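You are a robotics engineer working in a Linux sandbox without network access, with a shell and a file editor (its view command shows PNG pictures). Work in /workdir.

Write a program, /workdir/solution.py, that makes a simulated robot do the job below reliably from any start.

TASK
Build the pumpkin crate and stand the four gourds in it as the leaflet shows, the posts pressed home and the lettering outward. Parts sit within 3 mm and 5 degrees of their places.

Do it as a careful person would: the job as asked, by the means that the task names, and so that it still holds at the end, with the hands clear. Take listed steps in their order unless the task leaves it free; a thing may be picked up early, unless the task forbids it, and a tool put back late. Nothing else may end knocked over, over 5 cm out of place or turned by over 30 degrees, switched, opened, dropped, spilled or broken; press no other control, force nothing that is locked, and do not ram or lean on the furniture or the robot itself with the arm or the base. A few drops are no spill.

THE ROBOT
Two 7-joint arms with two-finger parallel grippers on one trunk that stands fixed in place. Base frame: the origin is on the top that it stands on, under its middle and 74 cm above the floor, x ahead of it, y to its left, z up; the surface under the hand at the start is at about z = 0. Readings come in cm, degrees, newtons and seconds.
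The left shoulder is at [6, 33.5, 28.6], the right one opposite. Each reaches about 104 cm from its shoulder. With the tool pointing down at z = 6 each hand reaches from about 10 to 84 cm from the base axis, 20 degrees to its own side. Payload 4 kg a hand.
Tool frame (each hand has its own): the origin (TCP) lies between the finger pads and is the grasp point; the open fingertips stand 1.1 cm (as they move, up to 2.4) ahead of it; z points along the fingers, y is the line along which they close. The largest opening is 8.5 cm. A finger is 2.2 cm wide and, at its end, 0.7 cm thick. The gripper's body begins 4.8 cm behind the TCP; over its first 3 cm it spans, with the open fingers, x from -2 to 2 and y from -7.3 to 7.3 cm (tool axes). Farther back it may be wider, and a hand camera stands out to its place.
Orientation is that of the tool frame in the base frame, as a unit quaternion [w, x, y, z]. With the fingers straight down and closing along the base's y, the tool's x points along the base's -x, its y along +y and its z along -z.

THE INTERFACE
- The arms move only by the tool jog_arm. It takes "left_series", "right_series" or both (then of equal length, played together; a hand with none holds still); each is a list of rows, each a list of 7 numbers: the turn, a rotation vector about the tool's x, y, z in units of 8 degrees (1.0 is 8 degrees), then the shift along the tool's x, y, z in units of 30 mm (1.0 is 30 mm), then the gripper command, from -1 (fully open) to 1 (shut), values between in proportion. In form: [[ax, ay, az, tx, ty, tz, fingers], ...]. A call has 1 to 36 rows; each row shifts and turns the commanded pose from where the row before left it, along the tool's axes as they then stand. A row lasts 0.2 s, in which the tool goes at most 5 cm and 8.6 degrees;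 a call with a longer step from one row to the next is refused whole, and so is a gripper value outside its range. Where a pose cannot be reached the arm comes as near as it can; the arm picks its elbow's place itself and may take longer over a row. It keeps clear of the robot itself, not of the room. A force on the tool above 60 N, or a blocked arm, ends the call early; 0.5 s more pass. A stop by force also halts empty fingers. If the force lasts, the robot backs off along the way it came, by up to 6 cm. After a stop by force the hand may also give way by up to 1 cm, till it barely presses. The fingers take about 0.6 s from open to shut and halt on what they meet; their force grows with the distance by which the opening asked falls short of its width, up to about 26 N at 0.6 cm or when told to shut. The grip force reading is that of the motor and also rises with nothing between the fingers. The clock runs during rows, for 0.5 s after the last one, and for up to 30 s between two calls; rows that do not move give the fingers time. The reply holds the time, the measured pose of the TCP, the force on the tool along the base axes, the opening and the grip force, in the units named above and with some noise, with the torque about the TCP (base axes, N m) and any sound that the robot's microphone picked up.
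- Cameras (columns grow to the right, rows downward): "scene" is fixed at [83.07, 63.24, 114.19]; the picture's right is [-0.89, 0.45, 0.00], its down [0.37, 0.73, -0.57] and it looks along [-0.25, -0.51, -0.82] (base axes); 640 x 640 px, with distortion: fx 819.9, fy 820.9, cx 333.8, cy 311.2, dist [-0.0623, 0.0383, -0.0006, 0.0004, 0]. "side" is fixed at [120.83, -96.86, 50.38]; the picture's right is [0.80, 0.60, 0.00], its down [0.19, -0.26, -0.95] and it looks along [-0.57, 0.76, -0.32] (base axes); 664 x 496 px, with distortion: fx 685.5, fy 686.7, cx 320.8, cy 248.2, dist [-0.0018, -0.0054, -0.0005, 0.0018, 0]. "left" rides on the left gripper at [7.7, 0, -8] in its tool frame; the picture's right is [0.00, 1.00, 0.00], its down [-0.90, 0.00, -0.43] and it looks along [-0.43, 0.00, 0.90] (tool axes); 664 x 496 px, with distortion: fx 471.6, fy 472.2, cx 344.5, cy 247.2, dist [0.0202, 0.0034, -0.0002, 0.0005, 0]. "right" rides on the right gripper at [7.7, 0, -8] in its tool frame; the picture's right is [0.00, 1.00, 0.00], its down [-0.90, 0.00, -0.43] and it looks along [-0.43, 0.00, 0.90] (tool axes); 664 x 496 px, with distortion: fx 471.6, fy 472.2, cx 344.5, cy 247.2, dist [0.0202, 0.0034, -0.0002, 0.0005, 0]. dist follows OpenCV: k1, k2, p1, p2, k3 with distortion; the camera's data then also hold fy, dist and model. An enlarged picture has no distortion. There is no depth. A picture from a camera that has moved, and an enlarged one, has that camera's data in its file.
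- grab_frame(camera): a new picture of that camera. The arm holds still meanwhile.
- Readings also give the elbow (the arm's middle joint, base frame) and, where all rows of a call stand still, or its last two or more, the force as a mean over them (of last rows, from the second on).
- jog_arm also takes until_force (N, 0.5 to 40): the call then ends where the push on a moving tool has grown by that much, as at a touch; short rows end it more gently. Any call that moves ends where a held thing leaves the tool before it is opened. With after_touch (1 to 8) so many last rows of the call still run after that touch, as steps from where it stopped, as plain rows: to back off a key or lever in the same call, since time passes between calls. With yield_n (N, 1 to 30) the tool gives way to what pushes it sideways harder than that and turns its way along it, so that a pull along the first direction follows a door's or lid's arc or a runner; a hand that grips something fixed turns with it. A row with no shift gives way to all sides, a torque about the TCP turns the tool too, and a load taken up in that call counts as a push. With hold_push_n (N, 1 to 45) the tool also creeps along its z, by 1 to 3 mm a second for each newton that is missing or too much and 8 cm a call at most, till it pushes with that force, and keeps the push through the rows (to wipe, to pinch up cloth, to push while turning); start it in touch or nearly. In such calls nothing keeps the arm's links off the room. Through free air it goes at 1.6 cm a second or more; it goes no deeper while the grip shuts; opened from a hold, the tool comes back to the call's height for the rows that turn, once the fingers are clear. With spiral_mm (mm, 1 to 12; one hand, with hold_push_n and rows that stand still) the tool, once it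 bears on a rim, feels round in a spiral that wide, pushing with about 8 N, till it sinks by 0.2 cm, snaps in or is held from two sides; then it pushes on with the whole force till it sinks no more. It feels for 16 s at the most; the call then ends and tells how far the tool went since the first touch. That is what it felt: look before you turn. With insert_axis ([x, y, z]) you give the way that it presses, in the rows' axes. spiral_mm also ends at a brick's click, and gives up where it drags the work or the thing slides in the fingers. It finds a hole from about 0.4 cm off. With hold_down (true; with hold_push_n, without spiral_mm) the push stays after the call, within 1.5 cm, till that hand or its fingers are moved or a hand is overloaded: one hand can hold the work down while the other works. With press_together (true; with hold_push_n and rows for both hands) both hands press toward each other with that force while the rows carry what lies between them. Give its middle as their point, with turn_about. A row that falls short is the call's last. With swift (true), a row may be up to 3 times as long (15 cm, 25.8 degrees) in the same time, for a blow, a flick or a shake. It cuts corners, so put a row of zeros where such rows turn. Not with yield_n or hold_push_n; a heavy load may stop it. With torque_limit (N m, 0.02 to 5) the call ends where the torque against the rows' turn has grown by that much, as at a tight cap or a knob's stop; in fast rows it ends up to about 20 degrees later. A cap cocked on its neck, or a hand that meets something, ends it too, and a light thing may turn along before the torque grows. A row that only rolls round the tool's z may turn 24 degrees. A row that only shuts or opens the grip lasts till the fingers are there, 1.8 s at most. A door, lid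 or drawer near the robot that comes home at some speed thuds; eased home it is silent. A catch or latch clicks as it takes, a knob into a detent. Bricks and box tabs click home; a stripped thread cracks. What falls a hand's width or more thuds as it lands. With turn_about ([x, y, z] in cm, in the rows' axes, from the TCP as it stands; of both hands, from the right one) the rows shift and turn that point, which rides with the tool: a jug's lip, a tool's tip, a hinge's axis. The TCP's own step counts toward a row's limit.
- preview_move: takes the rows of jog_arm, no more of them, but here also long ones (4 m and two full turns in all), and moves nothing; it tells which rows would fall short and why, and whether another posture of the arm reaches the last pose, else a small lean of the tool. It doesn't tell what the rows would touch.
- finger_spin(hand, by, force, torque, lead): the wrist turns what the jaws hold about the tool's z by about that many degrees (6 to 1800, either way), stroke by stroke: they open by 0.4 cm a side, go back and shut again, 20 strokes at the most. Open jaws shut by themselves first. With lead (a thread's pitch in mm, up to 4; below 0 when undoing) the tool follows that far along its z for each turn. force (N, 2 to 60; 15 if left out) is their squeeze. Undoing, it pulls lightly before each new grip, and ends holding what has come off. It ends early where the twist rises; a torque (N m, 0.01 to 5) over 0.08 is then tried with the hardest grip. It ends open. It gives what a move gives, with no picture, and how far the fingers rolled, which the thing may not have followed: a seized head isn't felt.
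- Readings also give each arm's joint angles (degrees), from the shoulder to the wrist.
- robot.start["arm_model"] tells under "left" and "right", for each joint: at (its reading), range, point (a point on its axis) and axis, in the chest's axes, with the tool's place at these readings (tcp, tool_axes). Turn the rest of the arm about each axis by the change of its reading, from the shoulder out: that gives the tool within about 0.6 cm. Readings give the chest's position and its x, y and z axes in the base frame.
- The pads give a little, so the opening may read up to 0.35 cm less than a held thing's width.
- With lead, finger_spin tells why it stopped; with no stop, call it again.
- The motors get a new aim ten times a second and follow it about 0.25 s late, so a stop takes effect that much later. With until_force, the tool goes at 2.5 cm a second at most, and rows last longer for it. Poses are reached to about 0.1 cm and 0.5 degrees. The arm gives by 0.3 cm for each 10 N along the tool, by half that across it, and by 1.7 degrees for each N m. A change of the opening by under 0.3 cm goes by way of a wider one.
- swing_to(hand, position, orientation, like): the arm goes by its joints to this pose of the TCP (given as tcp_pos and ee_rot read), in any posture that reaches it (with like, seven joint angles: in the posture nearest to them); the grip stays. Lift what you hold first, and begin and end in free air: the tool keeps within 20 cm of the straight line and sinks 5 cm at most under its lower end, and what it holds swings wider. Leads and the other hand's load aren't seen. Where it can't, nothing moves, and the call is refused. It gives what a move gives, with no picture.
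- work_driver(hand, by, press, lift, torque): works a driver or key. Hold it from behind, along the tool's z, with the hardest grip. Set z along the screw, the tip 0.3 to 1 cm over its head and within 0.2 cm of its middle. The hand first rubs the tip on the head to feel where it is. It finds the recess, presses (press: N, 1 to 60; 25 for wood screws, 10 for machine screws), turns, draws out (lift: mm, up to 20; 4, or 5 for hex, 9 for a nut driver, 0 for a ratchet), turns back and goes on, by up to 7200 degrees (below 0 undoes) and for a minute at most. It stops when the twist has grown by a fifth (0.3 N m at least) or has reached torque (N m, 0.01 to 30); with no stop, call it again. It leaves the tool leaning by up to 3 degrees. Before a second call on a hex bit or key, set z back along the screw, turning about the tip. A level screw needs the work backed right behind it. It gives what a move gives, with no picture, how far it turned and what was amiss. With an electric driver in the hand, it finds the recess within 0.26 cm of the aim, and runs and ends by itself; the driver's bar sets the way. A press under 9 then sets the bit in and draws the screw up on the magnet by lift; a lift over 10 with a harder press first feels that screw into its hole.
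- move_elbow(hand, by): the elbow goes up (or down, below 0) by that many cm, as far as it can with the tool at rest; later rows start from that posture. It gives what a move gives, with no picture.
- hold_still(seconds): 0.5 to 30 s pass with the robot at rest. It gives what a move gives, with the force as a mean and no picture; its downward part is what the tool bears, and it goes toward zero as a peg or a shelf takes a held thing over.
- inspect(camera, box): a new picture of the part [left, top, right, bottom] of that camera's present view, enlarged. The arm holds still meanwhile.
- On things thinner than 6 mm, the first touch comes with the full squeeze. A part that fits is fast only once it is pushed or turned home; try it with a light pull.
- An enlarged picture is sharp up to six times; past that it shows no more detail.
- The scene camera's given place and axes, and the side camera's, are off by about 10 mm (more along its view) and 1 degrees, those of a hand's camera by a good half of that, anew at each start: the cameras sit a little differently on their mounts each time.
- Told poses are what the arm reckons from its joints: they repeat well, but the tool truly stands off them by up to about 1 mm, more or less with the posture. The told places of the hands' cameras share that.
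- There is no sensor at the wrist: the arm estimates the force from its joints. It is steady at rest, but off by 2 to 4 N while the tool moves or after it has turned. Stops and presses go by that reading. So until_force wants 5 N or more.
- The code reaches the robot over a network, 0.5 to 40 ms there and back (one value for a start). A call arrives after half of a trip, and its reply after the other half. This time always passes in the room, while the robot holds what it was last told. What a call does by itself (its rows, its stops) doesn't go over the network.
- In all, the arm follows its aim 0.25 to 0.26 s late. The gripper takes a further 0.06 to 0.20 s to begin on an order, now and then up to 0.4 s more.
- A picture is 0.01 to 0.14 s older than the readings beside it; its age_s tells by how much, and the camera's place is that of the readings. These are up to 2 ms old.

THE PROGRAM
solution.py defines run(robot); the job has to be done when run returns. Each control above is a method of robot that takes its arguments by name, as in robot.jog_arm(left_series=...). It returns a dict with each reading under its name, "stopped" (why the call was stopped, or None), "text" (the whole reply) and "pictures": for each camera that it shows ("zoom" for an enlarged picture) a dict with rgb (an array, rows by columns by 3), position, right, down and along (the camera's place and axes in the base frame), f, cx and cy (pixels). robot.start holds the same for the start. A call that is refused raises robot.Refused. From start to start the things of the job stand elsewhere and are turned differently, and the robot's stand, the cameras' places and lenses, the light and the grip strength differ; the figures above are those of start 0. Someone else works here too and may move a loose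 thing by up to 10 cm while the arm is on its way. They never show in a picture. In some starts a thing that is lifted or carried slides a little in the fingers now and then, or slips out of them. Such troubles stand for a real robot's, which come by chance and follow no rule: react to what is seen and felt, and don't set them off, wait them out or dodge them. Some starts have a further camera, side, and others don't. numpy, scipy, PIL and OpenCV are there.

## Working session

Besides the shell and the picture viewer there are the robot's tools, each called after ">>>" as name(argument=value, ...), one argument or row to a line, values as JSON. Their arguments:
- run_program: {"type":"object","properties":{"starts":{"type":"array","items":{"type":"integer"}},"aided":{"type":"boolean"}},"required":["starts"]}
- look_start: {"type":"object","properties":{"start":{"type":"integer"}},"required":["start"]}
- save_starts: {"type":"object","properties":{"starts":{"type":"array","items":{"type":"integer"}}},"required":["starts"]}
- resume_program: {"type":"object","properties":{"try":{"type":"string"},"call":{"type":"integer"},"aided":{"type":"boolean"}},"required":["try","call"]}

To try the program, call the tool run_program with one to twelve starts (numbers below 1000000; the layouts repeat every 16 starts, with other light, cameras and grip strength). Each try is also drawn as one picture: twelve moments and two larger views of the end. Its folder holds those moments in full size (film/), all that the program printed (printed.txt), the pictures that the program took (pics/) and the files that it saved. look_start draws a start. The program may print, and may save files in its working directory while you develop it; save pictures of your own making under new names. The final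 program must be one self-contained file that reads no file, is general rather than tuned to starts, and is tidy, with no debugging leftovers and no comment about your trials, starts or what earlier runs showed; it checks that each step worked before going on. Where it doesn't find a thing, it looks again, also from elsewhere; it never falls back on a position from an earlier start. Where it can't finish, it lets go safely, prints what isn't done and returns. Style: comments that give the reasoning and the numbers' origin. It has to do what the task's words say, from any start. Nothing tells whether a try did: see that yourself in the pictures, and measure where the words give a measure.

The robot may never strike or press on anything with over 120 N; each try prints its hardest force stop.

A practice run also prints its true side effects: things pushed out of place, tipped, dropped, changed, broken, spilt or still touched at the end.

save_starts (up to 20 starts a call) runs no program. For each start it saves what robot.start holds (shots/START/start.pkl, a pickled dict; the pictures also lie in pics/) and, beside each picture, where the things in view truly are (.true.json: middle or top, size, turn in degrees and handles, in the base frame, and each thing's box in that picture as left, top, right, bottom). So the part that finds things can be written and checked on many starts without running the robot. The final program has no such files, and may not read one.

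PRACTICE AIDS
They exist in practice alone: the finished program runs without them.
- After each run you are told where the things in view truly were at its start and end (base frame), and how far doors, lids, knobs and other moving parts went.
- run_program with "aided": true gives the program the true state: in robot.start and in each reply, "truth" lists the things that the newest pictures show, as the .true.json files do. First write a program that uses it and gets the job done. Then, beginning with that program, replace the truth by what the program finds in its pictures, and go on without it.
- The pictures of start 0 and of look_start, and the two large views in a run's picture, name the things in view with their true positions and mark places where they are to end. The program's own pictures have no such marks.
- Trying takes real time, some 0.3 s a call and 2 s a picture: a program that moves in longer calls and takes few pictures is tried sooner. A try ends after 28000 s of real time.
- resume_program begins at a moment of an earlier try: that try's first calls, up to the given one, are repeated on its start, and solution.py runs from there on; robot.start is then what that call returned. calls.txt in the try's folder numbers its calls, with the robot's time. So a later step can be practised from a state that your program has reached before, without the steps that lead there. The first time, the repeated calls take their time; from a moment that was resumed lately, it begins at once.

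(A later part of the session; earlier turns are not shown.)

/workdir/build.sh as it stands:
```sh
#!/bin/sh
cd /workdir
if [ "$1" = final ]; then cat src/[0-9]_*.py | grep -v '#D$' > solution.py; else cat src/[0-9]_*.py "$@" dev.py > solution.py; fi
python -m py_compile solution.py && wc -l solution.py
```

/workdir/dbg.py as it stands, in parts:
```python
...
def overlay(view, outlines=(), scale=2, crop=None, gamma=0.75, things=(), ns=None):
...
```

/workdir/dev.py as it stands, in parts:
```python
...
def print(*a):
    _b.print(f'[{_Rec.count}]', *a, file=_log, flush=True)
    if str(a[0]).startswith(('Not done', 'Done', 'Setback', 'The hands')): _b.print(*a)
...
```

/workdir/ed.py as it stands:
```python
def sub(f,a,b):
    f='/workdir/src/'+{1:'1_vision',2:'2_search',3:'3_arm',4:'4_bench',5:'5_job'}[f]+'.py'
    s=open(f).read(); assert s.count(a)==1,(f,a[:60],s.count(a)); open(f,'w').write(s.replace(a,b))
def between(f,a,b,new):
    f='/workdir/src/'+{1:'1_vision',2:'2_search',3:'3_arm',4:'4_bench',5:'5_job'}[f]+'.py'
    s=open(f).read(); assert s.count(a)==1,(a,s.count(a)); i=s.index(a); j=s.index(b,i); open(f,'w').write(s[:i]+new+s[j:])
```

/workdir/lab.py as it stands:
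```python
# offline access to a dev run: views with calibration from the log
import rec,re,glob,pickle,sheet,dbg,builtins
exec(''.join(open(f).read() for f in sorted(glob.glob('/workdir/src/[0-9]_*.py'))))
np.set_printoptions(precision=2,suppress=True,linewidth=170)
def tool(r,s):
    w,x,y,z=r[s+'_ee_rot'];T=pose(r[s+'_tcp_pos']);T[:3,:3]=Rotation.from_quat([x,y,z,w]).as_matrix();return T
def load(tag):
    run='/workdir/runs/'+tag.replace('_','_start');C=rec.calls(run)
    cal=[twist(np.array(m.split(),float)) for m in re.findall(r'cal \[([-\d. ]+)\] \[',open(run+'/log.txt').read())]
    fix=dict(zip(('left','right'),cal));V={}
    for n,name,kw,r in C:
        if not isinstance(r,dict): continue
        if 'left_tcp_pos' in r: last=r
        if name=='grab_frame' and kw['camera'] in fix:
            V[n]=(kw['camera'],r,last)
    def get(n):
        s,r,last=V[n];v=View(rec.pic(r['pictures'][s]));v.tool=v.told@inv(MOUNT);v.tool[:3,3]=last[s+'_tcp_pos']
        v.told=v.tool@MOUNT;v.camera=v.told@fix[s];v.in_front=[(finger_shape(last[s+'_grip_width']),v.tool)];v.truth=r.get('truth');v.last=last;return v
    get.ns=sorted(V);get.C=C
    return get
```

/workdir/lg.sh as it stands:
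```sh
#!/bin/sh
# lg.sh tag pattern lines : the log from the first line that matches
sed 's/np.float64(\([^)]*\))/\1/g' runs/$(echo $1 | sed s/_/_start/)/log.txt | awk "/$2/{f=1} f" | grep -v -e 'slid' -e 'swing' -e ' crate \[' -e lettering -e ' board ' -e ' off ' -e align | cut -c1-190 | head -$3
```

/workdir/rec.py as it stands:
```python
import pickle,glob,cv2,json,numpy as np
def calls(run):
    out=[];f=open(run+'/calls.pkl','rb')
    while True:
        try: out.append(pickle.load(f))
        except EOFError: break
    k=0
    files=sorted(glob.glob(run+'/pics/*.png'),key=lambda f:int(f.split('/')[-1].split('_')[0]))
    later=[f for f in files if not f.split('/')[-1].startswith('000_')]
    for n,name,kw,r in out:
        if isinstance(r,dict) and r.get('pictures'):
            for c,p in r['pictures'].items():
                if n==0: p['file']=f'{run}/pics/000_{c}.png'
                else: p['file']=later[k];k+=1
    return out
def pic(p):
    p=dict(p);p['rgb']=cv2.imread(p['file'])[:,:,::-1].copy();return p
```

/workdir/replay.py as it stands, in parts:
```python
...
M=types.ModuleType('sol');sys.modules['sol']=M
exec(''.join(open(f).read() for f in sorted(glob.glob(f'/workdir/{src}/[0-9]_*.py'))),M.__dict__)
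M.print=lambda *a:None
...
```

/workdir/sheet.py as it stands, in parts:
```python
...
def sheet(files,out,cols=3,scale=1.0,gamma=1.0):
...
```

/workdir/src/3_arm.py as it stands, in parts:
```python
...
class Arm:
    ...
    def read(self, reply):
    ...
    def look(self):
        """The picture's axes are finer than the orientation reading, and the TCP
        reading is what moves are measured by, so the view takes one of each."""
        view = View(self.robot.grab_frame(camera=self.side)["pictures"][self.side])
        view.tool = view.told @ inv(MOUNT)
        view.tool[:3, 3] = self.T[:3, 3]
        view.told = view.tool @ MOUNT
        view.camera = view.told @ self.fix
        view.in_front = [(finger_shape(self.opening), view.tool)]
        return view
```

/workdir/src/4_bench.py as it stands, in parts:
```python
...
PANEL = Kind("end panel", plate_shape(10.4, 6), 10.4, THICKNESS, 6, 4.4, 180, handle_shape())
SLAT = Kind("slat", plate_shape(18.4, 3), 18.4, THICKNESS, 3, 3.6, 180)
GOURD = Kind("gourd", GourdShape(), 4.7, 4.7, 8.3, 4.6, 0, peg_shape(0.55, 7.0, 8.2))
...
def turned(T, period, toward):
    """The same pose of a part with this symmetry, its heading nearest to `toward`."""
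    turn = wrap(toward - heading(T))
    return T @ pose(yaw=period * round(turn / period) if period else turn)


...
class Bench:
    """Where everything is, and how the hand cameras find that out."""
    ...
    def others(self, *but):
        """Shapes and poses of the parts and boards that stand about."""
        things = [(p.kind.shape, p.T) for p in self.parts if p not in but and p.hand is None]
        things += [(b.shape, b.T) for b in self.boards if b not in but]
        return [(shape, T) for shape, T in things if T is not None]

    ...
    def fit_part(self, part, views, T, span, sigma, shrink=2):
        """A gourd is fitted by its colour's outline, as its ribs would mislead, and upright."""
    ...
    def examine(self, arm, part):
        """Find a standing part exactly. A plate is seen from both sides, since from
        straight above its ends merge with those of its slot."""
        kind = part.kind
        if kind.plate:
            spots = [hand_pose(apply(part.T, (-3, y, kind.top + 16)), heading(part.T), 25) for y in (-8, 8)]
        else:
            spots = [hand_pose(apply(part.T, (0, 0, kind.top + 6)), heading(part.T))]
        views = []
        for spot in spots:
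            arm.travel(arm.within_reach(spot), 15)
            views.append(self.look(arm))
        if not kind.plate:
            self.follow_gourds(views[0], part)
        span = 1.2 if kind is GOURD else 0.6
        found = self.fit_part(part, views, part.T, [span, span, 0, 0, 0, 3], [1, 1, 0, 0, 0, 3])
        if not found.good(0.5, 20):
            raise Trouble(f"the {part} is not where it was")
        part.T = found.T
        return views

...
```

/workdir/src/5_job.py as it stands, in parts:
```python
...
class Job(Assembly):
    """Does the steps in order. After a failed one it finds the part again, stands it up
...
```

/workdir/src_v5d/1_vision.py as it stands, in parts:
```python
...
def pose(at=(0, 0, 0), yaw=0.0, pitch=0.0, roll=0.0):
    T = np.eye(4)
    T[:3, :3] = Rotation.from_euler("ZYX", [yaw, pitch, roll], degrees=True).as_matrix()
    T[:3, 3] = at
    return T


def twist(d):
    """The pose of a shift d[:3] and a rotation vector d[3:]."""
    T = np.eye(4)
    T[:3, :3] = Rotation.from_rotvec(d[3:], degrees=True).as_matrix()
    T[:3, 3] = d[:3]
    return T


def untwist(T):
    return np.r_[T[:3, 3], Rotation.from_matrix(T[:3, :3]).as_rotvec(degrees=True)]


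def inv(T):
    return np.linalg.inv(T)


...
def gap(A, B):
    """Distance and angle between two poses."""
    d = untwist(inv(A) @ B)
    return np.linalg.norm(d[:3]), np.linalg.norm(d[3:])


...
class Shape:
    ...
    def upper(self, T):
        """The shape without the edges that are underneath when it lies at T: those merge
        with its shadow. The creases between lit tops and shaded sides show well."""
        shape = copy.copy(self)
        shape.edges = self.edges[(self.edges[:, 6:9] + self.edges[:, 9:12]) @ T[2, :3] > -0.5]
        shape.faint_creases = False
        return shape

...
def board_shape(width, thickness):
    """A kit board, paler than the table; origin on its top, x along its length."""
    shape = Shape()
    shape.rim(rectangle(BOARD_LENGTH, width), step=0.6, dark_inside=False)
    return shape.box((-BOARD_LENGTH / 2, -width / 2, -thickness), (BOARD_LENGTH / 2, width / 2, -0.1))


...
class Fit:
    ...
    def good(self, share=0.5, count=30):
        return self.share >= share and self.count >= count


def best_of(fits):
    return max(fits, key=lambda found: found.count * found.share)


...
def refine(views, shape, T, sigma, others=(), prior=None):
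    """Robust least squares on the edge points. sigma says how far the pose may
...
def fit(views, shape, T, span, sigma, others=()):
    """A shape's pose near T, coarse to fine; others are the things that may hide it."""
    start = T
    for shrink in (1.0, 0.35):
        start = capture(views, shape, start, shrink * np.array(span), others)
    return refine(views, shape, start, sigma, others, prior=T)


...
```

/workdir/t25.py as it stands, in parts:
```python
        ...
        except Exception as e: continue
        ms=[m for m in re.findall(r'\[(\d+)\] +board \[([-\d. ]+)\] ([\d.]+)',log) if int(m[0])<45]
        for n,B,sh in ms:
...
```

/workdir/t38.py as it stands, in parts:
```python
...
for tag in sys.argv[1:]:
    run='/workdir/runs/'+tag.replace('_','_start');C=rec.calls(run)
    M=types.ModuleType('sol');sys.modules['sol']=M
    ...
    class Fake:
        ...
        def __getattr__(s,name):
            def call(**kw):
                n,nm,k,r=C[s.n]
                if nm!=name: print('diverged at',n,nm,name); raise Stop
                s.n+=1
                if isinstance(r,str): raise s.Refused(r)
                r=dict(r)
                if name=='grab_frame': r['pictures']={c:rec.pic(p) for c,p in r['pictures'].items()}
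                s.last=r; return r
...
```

```bash
cd /workdir; ./lg.sh 028_307 '\[188\] WALL' 22; ./lg.sh 028_302 '\[237\]' 34; cat > t40.py <<'E'
from lab import *
g=load('028_307');ns=[n for n in g.ns if 188<n<=193];vs=[g(n) for n in ns]
T=pose((63.6,-34.23,0.5),72-180)
f=fit(vs,SLAT.shape,T,[.6,.6,0,0,0,3],[1,1,0,0,0,3]);print(untwist(inv(T)@f.T),f.share,f.count)
f2=refine(vs,SLAT.shape,T,[1,1,0,0,0,3]);print(untwist(inv(T)@f2.T),f2.share,f2.count)
f3=refine(vs,SLAT.shape,T,[1,1,0,5,0,3]);print(untwist(inv(T)@f3.T),f3.share,f3.count)
sheet.sheet([dbg.overlay(v,[o],2) for ff in (f,f2) for v,o in zip(vs,ff.outlines)],'v/t.png',2,0.7)
E
python t40.py
```

```text
[188] WALL slat [-0.   5.8  0. ]
[193]    fit slat [-0.26 -0.57  0.    0.    0.   -0.11] 0.45 60
[193] Setback: the slat is not where it was
[214]    LOCATE slat [ 63.6  -34.23   2.  ] at [ 63.66 -34.25   1.83] tilt 2 0.82 554
[214]    evidence [(0, 1.0), (0, -1.0)]
[215]    room [0.6]
[215] WALL slat [-0.   5.8  0. ]
[220]    fit slat [ 0.02  0.    0.    0.    0.   -0.05] 0.84 105
[220]    watch -30 -40 [58.24 15.27 25.13]
[224]    fit slat [ 0.   -0.05  0.    0.    0.    0.16] 0.84 76
[225]    grip 0.6 [-0.5  0.   0.3]
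[233]    seen slat [-0.01 -0.01  0.24  0.   -0.02 -0.01] 0.96 100
[233]    in hand [-0.01  0.    0.1   0.   -0.01  0.  ]
[236]    seen slat [ 0.02 -0.01  0.17 -0.   -0.14 -0.  ] 0.99 108
[236]    in hand [ 0.    0.    0.16 -0.   -0.06 -0.  ]
[243]    seen slat [ 0.05 -0.    0.05  0.   -0.23  0.  ] 0.98 85
[243]    in hand [ 0.02  0.    0.18  0.   -0.15  0.  ]
[243]     seen ends [-0.45 -0.39] [ 0.4 -0.3 -0.1]
[245]     lower [-0.07 -0.02  0.81 -0.08 -0.05  0.21] [-0.1  0.2 -0.2] False 
[246]     lower [-0.06 -0.04 -0.   -0.08 -0.21  0.21] [-0.2 -1.1  0.5] True 
[249]    seen slat [ 0.   -0.01 -0.02 -0.    0.07 -0.  ] 0.99 104
[249]     seated [-0.01 -0.03]
[237]    ASIDE [ 64.46 -26.03   1.58] 0.3 0.07564530144841353 0.6 [-0.9  0.6 -0.6]
[258]    LOCATE slat [ 64.46 -26.03   3.08] at [ 64.06 -26.     2.98] tilt 14 0.8 662
[258]    evidence [(0, 0.97), (0, -0.97)]
[259]    ways 1.6 50 [-1.51 -1.16 -1.1 ]
[259]    TAKE [0.  0.  3.6] lean 0 0.6 tool [ 64.55 -26.01   5.02] [88.78 13.55  0.15  0.  ]
[265]    at [-0.01 -0.09 -0.01  0.1   0.16 -0.1 ] [-0.7 -0.4 -0.7] None
[266]    grip 0.6 [ 0.8 -1.4 -0.9]
[273]    ASIDE [ 64.48 -26.06   1.76] 0.2 0.2585422007803997 0.6 [-0.7  2.4  1.7]
[294]    LOCATE slat [ 64.48 -26.05   3.26] at [ 64.35 -26.2    2.98] tilt 1 0.82 595
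[294]    evidence [(0, 1.0), (0, -1.0)]
[295]    room [0.6]
[295] WALL slat [0.  5.8 0. ]
[300]    fit slat [-0.19 -0.58  0.    0.    0.   -0.03] 0.61 132
[300]    watch -30 -40 [57.01 13.62 25.13]
[304]    fit slat [-0.    0.01  0.    0.    0.   -0.25] 0.54 40
[305]    grip 0.6 [-1.5 -0.4 -1.4]
[313]    seen slat [ 0.19 -0.01  0.08 -0.   -0.08 -0.02] 0.96 109
[313]    in hand [ 0.08  0.    0.03  0.   -0.03  0.  ]
[316]    seen slat [ 0.13 -0.    0.05  0.   -0.17 -0.  ] 0.91 91
[316]    in hand [ 0.13  0.    0.05  0.   -0.1   0.  ]
[322]    seen slat [ 0.09 -0.01  0.    0.   -0.06  0.  ] 0.96 82
[322]    in hand [ 0.16  0.    0.05  0.   -0.12  0.  ]
[322]     seen ends [-0.5  -0.37] [-0.1  0.5 -0.5]
[324]     lower [-0.01  0.05  0.78  0.16 -0.27 -0.08] [ 1.1 -0.6  1.4] False 
[325]     lower [-0.03  0.02  0.04  0.16 -0.27 -0.08] [ 0.8 -1.1 -1.5] True 
[328]    seen slat [-0.   -0.01 -0.02  0.   -0.32 -0.  ] 0.9 95
[328]     seated [-0.07  0.03]
[328] WALL slat [ 0.  -5.8  0. ]
[333]    fit slat [ 0.03  0.01  0.    0.    0.   -0.01] 0.94 135
[333]    watch -30 38 [38.43 17.84 25.13]
[337]    fit slat [ 0.    0.03  0.    0.    0.   -0.33] 0.86 62
[338]    grip 0.6 [ 0.5 -0.4  0.5]
[347]    seen slat [-0.01  0.    0.03 -0.    0.04 -0.01] 0.83 94
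[347]    in hand [-0.   -0.    0.01 -0.    0.02  0.  ]
[-0.    0.02  0.    0.    0.   -0.04] 0.5964125560538116 133
[-0.    0.02  0.    0.    0.   -0.04] 0.5964125560538116 133
[-0.    0.17  0.    2.71 -0.   -0.08] 0.7155555555555555 161
```

View /workdir/v/t.png

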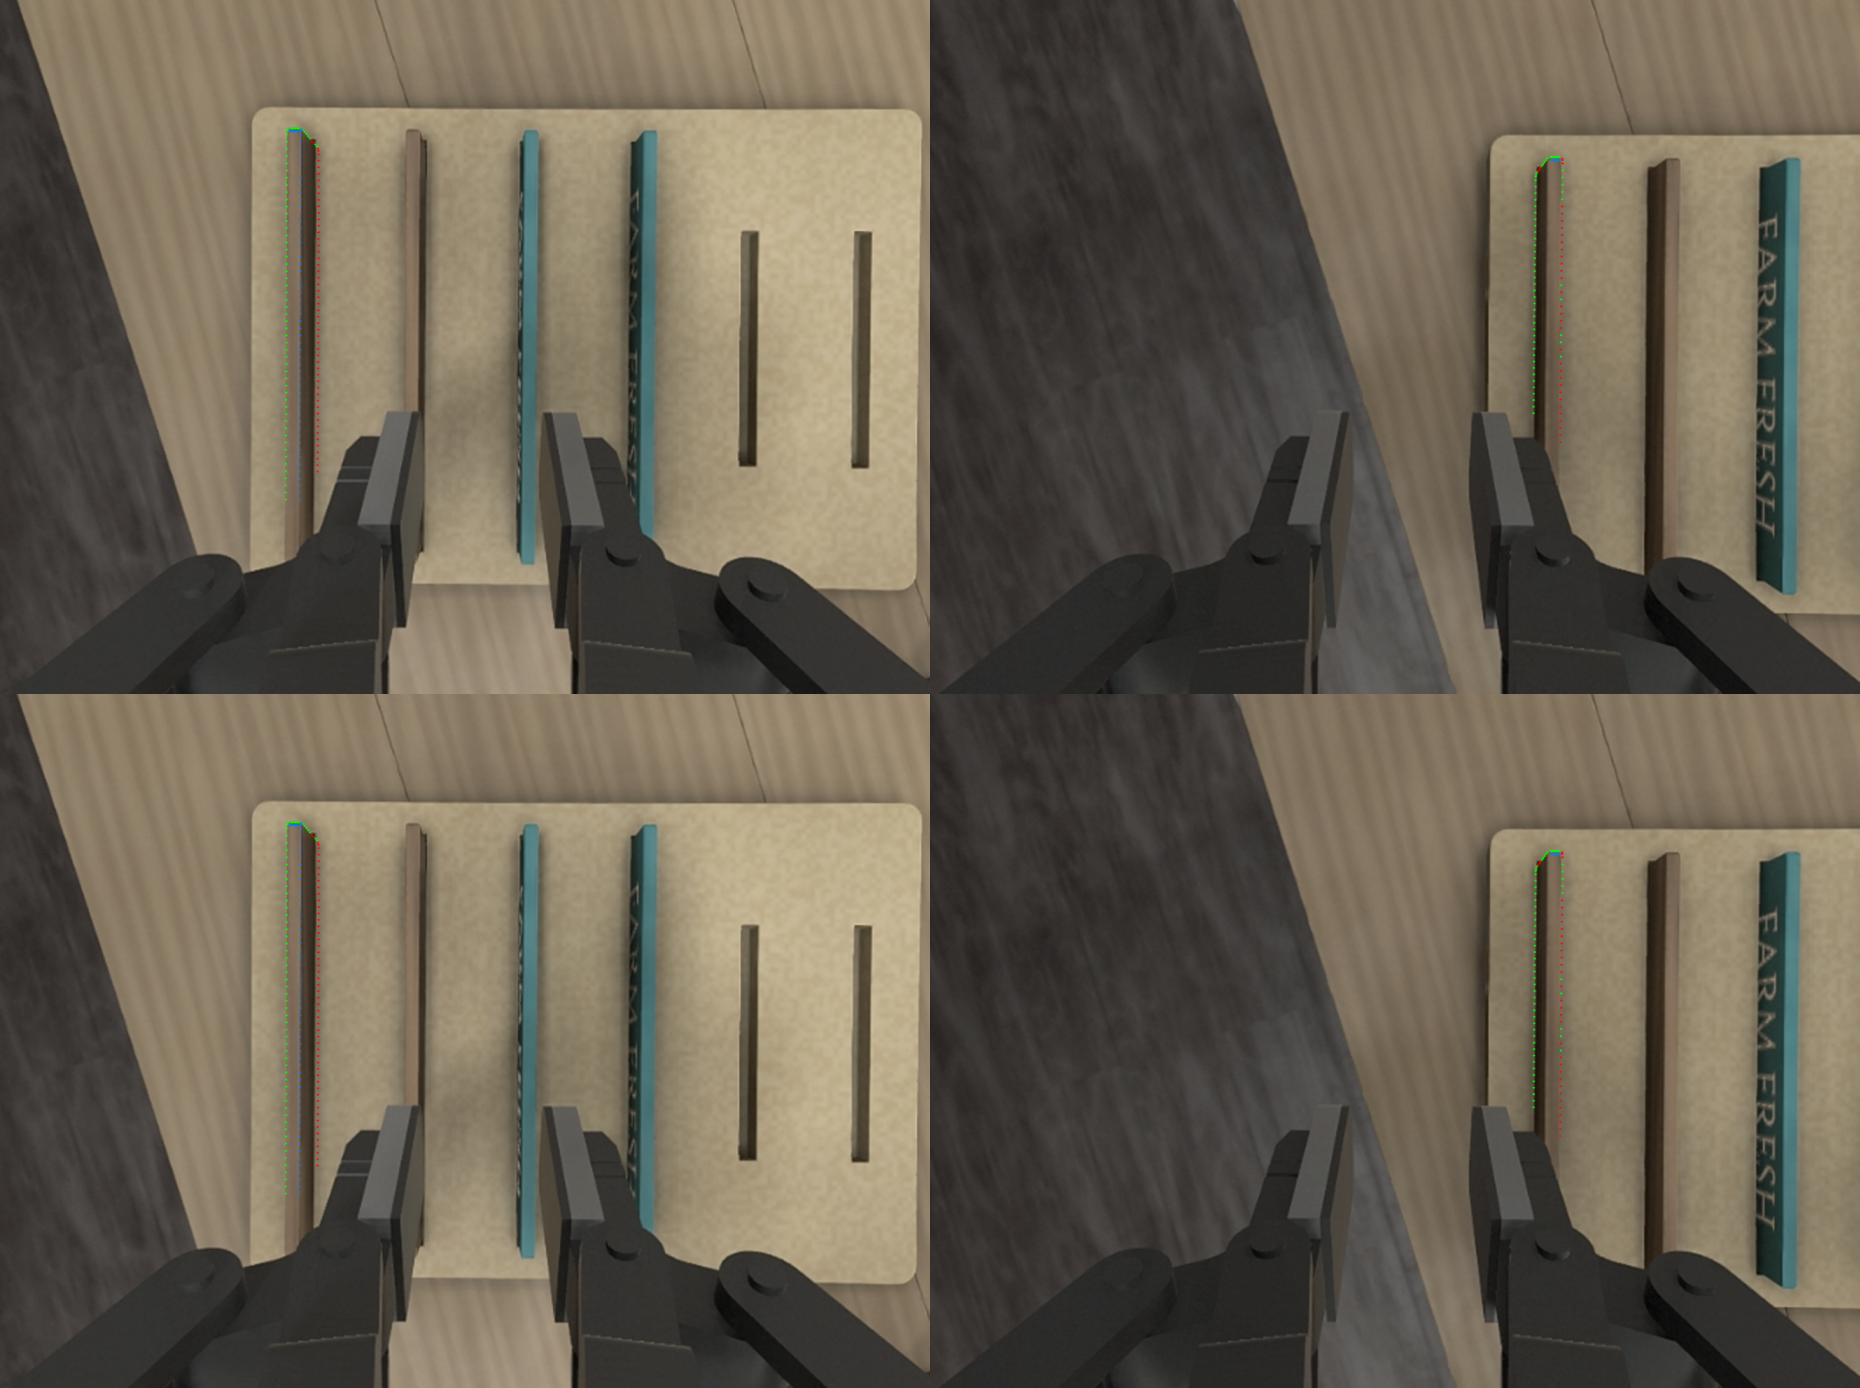

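```bash
cd /workdir; cp -r src src_v5e; cat > rp.py <<'E'
# rp.replay(tag, src, patch): run that source against the recorded replies; patch(M,F) installs hooks
import sys,glob,types,rec,numpy as np
np.set_printoptions(precision=2,suppress=True,linewidth=190)
class Stop(BaseException):pass
def replay(tag,src,patch):
    run='/workdir/runs/'+tag.replace('_','_start');C=rec.calls(run)
    M=types.ModuleType('sol');sys.modules['sol']=M
    exec(''.join(open(f).read() for f in sorted(glob.glob(f'/workdir/{src}/[0-9]_*.py'))),M.__dict__)
    M.print=lambda *a:None
    class Fake:
        class Refused(Exception):pass
        def __init__(s): s.start=C[0][3]; s.n=1
        def __getattr__(s,name):
            def call(**kw):
                if s.n>=len(C): raise Stop
                n,nm,k,r=C[s.n]
                if nm!=name: print('diverged at',n,nm,name); raise Stop
                s.n+=1
                if isinstance(r,str): raise s.Refused(r)
                r=dict(r)
                if name=='grab_frame': r['pictures']={c:rec.pic(p) for c,p in r['pictures'].items()}
                s.last=r; return r
            return call
    F=Fake();patch(M,F)
    try: M.run(F)
    except Stop: pass
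E
cat > t41.py <<'E'
from rp import *
import pickle
for tag in sys.argv[2:]:
    def patch(M,F):
        orig=M.Bench.fit_part
        def hook(self,part,views,T,span,sigma,shrink=2):
            f=orig(self,part,views,T,span,sigma,shrink)
            if part.kind.plate and len(views)==2:
                g=M.refine(views,part.kind.shape,T,sigma,self.others(part))
                h=M.fit(views,part.kind.shape,T,[.6,.25,0,0,0,1.5],sigma,self.others(part))
                print(tag,F.n-1,part,*[f'{M.untwist(M.inv(T)@x.T)[[0,1,5]]} {x.share:.2f} {x.count} |' for x in (f,g,h)],flush=True)
            return f
        M.Bench.fit_part=hook
        def stop(*a): raise Stop
        M.Job.set_gourd=stop
    replay(tag,sys.argv[1],patch)
E
time (python t41.py src_v5e 028_307 028_304 028_310 > v/a.txt 2>&1 &  (python t41.py src_v5e 028_302; python t41.py src_v5d 027_2053 027_2022) > v/b.txt 2>&1; wait); cat v/a.txt v/b.txt
```

```text
028_307 129 end panel [ 0.03  0.05 -0.02] 0.97 170 | [ 0.03  0.05 -0.02] 0.97 170 | [ 0.03  0.05 -0.02] 0.97 170 |
028_307 162 end panel [ 0.05  0.03 -0.08] 0.97 170 | [ 0.05  0.03 -0.08] 0.97 170 | [ 0.05  0.03 -0.08] 0.97 170 |
028_307 193 slat [-0.26 -0.57 -0.11] 0.45 60 | [-0.01  0.03  0.02] 0.74 95 | [-0.01  0.03  0.02] 0.74 95 |
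028_307 220 slat [ 0.02  0.   -0.05] 0.84 105 | [ 0.02  0.   -0.05] 0.84 105 | [ 0.02  0.   -0.05] 0.84 105 |
028_307 254 slat [-0.03  0.06 -0.03] 0.63 88 | [-0.03  0.06 -0.03] 0.63 88 | [-0.03  0.06 -0.03] 0.63 88 |
028_307 288 teal slat [-0.01  0.06  0.  ] 0.97 136 | [-0.    0.06  0.01] 0.97 136 | [-0.    0.06  0.  ] 0.97 136 |
028_307 323 teal slat [-0.01  0.06 -0.07] 0.98 137 | [-0.01  0.06 -0.07] 0.98 137 | [-0.01  0.06 -0.07] 0.98 137 |
028_304 128 end panel [-0.   -0.01 -0.07] 0.92 153 | [-0.   -0.01 -0.07] 0.92 153 | [-0.   -0.01 -0.07] 0.92 153 |
028_304 162 end panel [ 0.01  0.01 -0.07] 0.95 161 | [ 0.01  0.01 -0.07] 0.95 161 | [ 0.01  0.01 -0.07] 0.95 161 |
028_304 193 slat [ 0.03 -0.06 -0.02] 0.85 117 | [ 0.03 -0.06 -0.04] 0.85 117 | [ 0.03 -0.06 -0.02] 0.85 117 |
028_304 226 slat [ 0.02 -0.09  0.02] 0.78 115 | [ 0.02 -0.09  0.02] 0.79 116 | [ 0.02 -0.09  0.02] 0.79 116 |
028_304 259 teal slat [ 0.02 -0.2  -0.03] 0.98 145 | [ 0.02 -0.2  -0.03] 0.98 145 | [ 0.02 -0.2  -0.03] 0.98 145 |
028_304 294 teal slat [ 0.01 -0.24 -0.05] 0.99 145 | [ 0.01 -0.11 -1.03] 0.41 61 | [ 0.01 -0.24 -0.05] 0.99 145 |
028_310 123 end panel [-0.05 -0.03  0.07] 0.89 141 | [-0.05 -0.03  0.07] 0.89 141 | [-0.05 -0.03  0.07] 0.89 141 |
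028_310 155 end panel [-0.06 -0.04  0.14] 0.96 152 | [-0.06 -0.04  0.14] 0.96 152 | [-0.06 -0.04  0.14] 0.96 152 |
028_310 188 slat [-0.04  0.11  0.22] 0.86 120 | [-0.04  0.11  0.22] 0.86 120 | [-0.04  0.11  0.22] 0.86 120 |
028_310 221 slat [-0.03  0.12  0.17] 0.80 111 | [-0.03  0.12  0.16] 0.81 112 | [-0.03  0.12  0.16] 0.80 111 |
028_310 254 teal slat [-0.03  0.11  0.13] 0.97 134 | [-0.04  0.11  0.13] 0.97 134 | [-0.03  0.11  0.13] 0.97 134 |
028_310 293 teal slat [-0.05 -0.03  0.2 ] 0.98 135 | [-0.05 -0.03  0.2 ] 0.98 135 | [-0.05 -0.03  0.2 ] 0.98 135 |
028_302 126 end panel [0.05 0.06 0.06] 0.93 142 | [0.05 0.06 0.06] 0.93 142 | [0.05 0.06 0.06] 0.93 142 |
028_302 159 end panel [0.09 0.06 0.01] 0.90 141 | [0.09 0.06 0.01] 0.92 144 | [0.09 0.06 0.01] 0.90 141 |
028_302 192 slat [ 0.01 -0.02  0.03] 0.93 130 | [ 0.01 -0.02  0.03] 0.93 130 | [ 0.01 -0.02  0.03] 0.93 130 |
028_302 300 slat [-0.19 -0.58 -0.03] 0.61 132 | [ 0.05  0.02 -0.04] 0.91 205 | [ 0.05  0.02 -0.04] 0.91 205 |
028_302 333 slat [ 0.03  0.01 -0.01] 0.94 135 | [ 0.03  0.01 -0.01] 0.94 134 | [ 0.03  0.01 -0.01] 0.94 135 |
028_302 369 teal slat [ 0.01 -0.01 -0.11] 0.99 143 | [ 0.01 -0.01 -0.11] 0.99 143 | [ 0.01 -0.01 -0.1 ] 0.99 143 |
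028_302 403 teal slat [ 0.03  0.   -0.08] 0.99 141 | [ 0.03  0.   -0.08] 0.99 141 | [ 0.03  0.   -0.08] 0.99 141 |
027_2053 158 end panel [ 0.03 -0.07 -0.  ] 0.94 151 | [ 0.03 -0.07 -0.  ] 0.94 151 | [ 0.03 -0.07 -0.  ] 0.94 151 |
027_2053 191 end panel [ 0.03 -0.07 -0.02] 0.97 155 | [ 0.03 -0.07 -0.02] 0.97 155 | [ 0.03 -0.07 -0.02] 0.97 155 |
027_2053 224 slat [ 0.02 -0.05 -0.09] 0.97 145 | [ 0.02 -0.05 -0.09] 0.97 145 | [ 0.02 -0.05 -0.09] 0.97 145 |
027_2053 255 slat [-0.   -0.07 -0.08] 0.61 91 | [-0.   -0.07 -0.08] 0.61 91 | [-0.   -0.07 -0.08] 0.61 91 |
027_2053 288 slat [ 0.02 -0.22 -0.08] 0.81 120 | [ 0.02 -0.17 -0.58] 0.52 78 | [ 0.02 -0.22 -0.08] 0.81 120 |
027_2053 320 teal slat [ 0.   -0.19 -0.15] 0.99 146 | [ 0.   -0.19 -0.15] 0.99 146 | [ 0.   -0.19 -0.15] 0.99 146 |
027_2053 354 teal slat [ 0.   -0.19 -0.25] 0.89 132 | [ 0.   -0.19 -0.25] 0.89 133 | [ 0.   -0.19 -0.25] 0.89 132 |
027_2022 152 end panel [-0.09 -0.01  0.01] 0.84 128 | [-0.09 -0.01  0.01] 0.83 127 | [-0.09 -0.01  0.01] 0.84 128 |
027_2022 185 end panel [-0.08 -0.01  0.13] 0.95 143 | [-0.08 -0.01  0.13] 0.95 143 | [-0.08 -0.01  0.13] 0.95 143 |
027_2022 217 slat [-0.03  0.04 -0.04] 0.90 129 | [-0.03  0.04 -0.03] 0.90 129 | [-0.03  0.04 -0.03] 0.90 129 |
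027_2022 265 slat [-0.05  0.01  0.02] 0.69 99 | [-0.05  0.01  0.02] 0.69 99 | [-0.05  0.01  0.02] 0.69 99 |
027_2022 299 teal slat [-0.07  0.03  0.05] 0.97 138 | [-0.07  0.03  0.06] 0.97 138 | [-0.07  0.03  0.06] 0.97 138 |
027_2022 355 teal slat [-0.03  0.   -0.01] 0.88 125 | [-0.03  0.   -0.01] 0.88 125 | [-0.03  0.   -0.01] 0.88 125 |
real	4m20.769s
user	7m36.210s
sys	0m13.133s
```

```bash
cd /workdir; cat > t42.py <<'E'
from lab import *
import sys
out=[]
for run in sorted(glob.glob('runs/'+sys.argv[1])):
    tag=run[5:].replace('start','');g=load(tag);L=open(run+'/log.txt').read().splitlines()
    boards=[twist(np.array(m.split(),float)) for m in re.findall(r'board \[([-\d. ]+)\]','\n'.join(L))]
    B=[b for b in boards if b[1,3]<0][0];homes=[(PANEL,pose((x,0,-1),90)) for x in (-7.5,-12.5)]+[(SLAT,pose((x,0,-1),90)) for x in (12.5,7.5,2.5,-2.5)]
    k=0;row=[]
    for a,b in zip(L,L[1:]):
        if 'Setback' in a and k: break
        if 'WALL' in a and ' fit ' in b:
            n=int(b[1:b.index(']')]);vs=[g(m) for m in g.ns if m<=n][-2:]
            kind,h=homes[k];T=turned(B@h,180,-90);k+=1
            others=[(board_shape(21.5,1.5),B)]+[(kk.shape,B@hh) for kk,hh in homes[k:]]
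            r=[]
            for shape in (kind.shape,kind.shape.upper(T)):
                fs=[fit(vs,shape,T,[s,s,0,0,0,5*s],[1,1,0,0,0,3],others) for s in (.25,.6)];f=best_of(fs)
                r.append((f,'!' if gap(fs[1].T,f.T)[0]>.1 else '?' if gap(fs[0].T,f.T)[0]>.1 else ' '))
            row.append(f'{r[0][0].share:.2f}{r[0][1]}{r[1][0].share:.2f}{r[1][1]}{gap(r[0][0].T,r[1][0].T)[0]:.2f}')
    print(tag.ljust(9),' | '.join(row),flush=True)
E
(python t42.py '027_*' > v/a.txt 2>&1 &  python t42.py '028_*' > v/b.txt 2>&1; wait); cat v/a.txt v/b.txt
```

```text
027_133   0.89 0.88 0.01 | 0.91 0.90 0.00
027_2007  0.93 0.93 0.00 | 0.95 0.92 0.00 | 0.89 0.94 0.01 | 0.89 0.92 0.00 | 0.96 0.96 0.01 | 0.98 0.97 0.00
027_2022  0.84 0.83 0.00 | 0.95 0.89 0.00 | 0.90 0.91 0.01 | 0.70 0.73 0.01 | 0.97 0.93 0.00 | 0.88 0.90 0.02
027_2040  0.87 0.85 0.00 | 0.95 0.90 0.00 | 0.87?0.90?0.01 | 0.85?0.90?0.00 | 0.98?0.93?0.00 | 0.98?0.94?0.02
027_2045  0.89 0.86 0.01 | 0.90 0.86 0.00 | 0.88 0.91 0.01 | 0.75 0.85 0.00 | 0.97 0.92 0.00 | 0.98 0.92 0.01
027_2052  0.96 0.90 0.00 | 0.97 0.90 0.00 | 0.77 0.70 0.01 | 0.83 0.87 0.01 | 0.97 0.95 0.03 | 0.97 0.95 0.00
027_2053  0.94 0.88 0.00 | 0.97 0.90 0.00 | 0.97 0.96 0.00
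027_2054  0.97 0.90 0.00 | 0.97 0.91 0.00 | 0.92 0.93 0.00 | 0.84 0.87 0.00 | 0.97 0.95 0.00 | 0.96 0.90 0.00
028_300   0.97 0.89 0.00 | 0.96 0.90 0.01 | 0.97 0.92 0.03 | 0.89 0.91 0.03 | 0.88 0.93 0.02 | 0.95 0.91 0.01
028_301   0.95 0.91 0.00 | 0.95 0.91 0.00 | 0.97 0.97 0.00 | 0.87 0.92 0.00 | 0.98 0.96 0.00 | 0.99 0.97 0.00
028_302   0.93 0.87 0.01 | 0.90 0.84 0.00 | 0.93 0.88 0.02
028_303   0.92 0.88 0.00 | 0.97 0.89 0.00 | 0.95 0.89 0.02 | 0.85 0.92 0.00 | 0.97 0.95 0.01 | 0.97 0.96 0.01
028_304   0.92 0.88 0.01 | 0.95 0.91 0.00 | 0.86 0.88 0.00 | 0.79 0.87 0.00 | 0.98 0.97 0.00 | 0.99 0.95 0.00
028_305   0.90 0.89 0.01 | 0.91 0.88 0.00 | 0.94 0.95 0.00 | 0.82 0.89 0.00 | 0.98 0.95 0.00 | 0.98 0.98 0.00
028_306   0.92 0.87 0.00 | 0.96 0.88 0.00 | 0.80 0.86 0.00 | 0.96 0.96 0.00 | 0.97 0.94 0.00 | 0.98 0.96 0.00
028_307   0.97 0.91 0.00 | 0.97 0.89 0.00 | 0.73!0.77!0.01
028_308   0.96 0.91 0.00 | 0.96 0.88 0.00 | 0.97 0.97 0.00 | 0.94 0.94 0.00 | 0.99 0.94 0.00 | 0.99 0.98 0.00
028_309   0.95 0.92 0.00 | 0.95 0.90 0.00 | 0.93 0.91 0.05 | 0.84 0.84 0.05 | 0.97 0.98 0.01 | 0.99 0.91 0.04
028_310   0.89 0.86 0.00 | 0.96 0.90 0.00 | 0.87 0.88 0.02 | 0.80 0.87 0.01 | 0.97 0.95 0.00 | 0.98 0.97 0.00
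028_311   0.88 0.86 0.00 | 0.96 0.90 0.00 | 0.90 0.88 0.00 | 0.84 0.85 0.00 | 0.96 0.91 0.00 | 0.98 0.91 0.00
```

```bash
cd /workdir; python - <<'E'
from ed import *
sub(4,"""        span = 1.2 if kind is GOURD else 0.6
        found = self.fit_part(part, views, part.T, [span, span, 0, 0, 0, 3], [1, 1, 0, 0, 0, 3])
        if not found.good(0.5, 20):
""","""        # The wider search can take one of a plate's long edges for the other, 0.6 cm away.
        found = best_of(self.fit_part(part, views, part.T, [span, span, 0, 0, 0, 5 * span], [1, 1, 0, 0, 0, 3])
                        for span in ((1.2,) if kind is GOURD else (0.25, 0.6)))
        if not found.good(0.45, 20):
""")
E
./build.sh; grep -h "in place post" runs/028_*/log.txt | awk '{print}' | sed 's/.*\[ *\(.*\)\] /\1 /' | python -c "
import sys,numpy as np
v=np.array([[float(x) for x in l.split()] for l in sys.stdin]);print(len(v),v[:,2].min(),v[:,2].max(),np.hypot(v[:,0],v[:,1]).max(),v[:,6].min(),v[:,7].min())"; grep -h "in place teal" runs/028_*/log.txt | sed 's/.*\[ *\(.*\)\] /\1 /' | python -c "
import sys,numpy as np
v=np.array([[float(x) for x in l.split()] for l in sys.stdin]);print(len(v),v[:,2].min(),v[:,2].max(),np.hypot(v[:,0],v[:,1]).max(),v[:,6].min(),v[:,7].min())"; grep -c -e BLOCKED runs/028_*/log.txt | grep -v :0; grep -c "NO SNAP" runs/028_*/log.txt | grep -v :0; grep -c pressed runs/028_*/log.txt | grep -v :0
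```

```text
2412 solution.py
96 -0.29 0.11 0.1216552506059644 0.69 101.0
24 -0.15 0.24 0.10816653826391967 0.82 199.0
runs/028_start301/log.txt:1
runs/028_start311/log.txt:1
```

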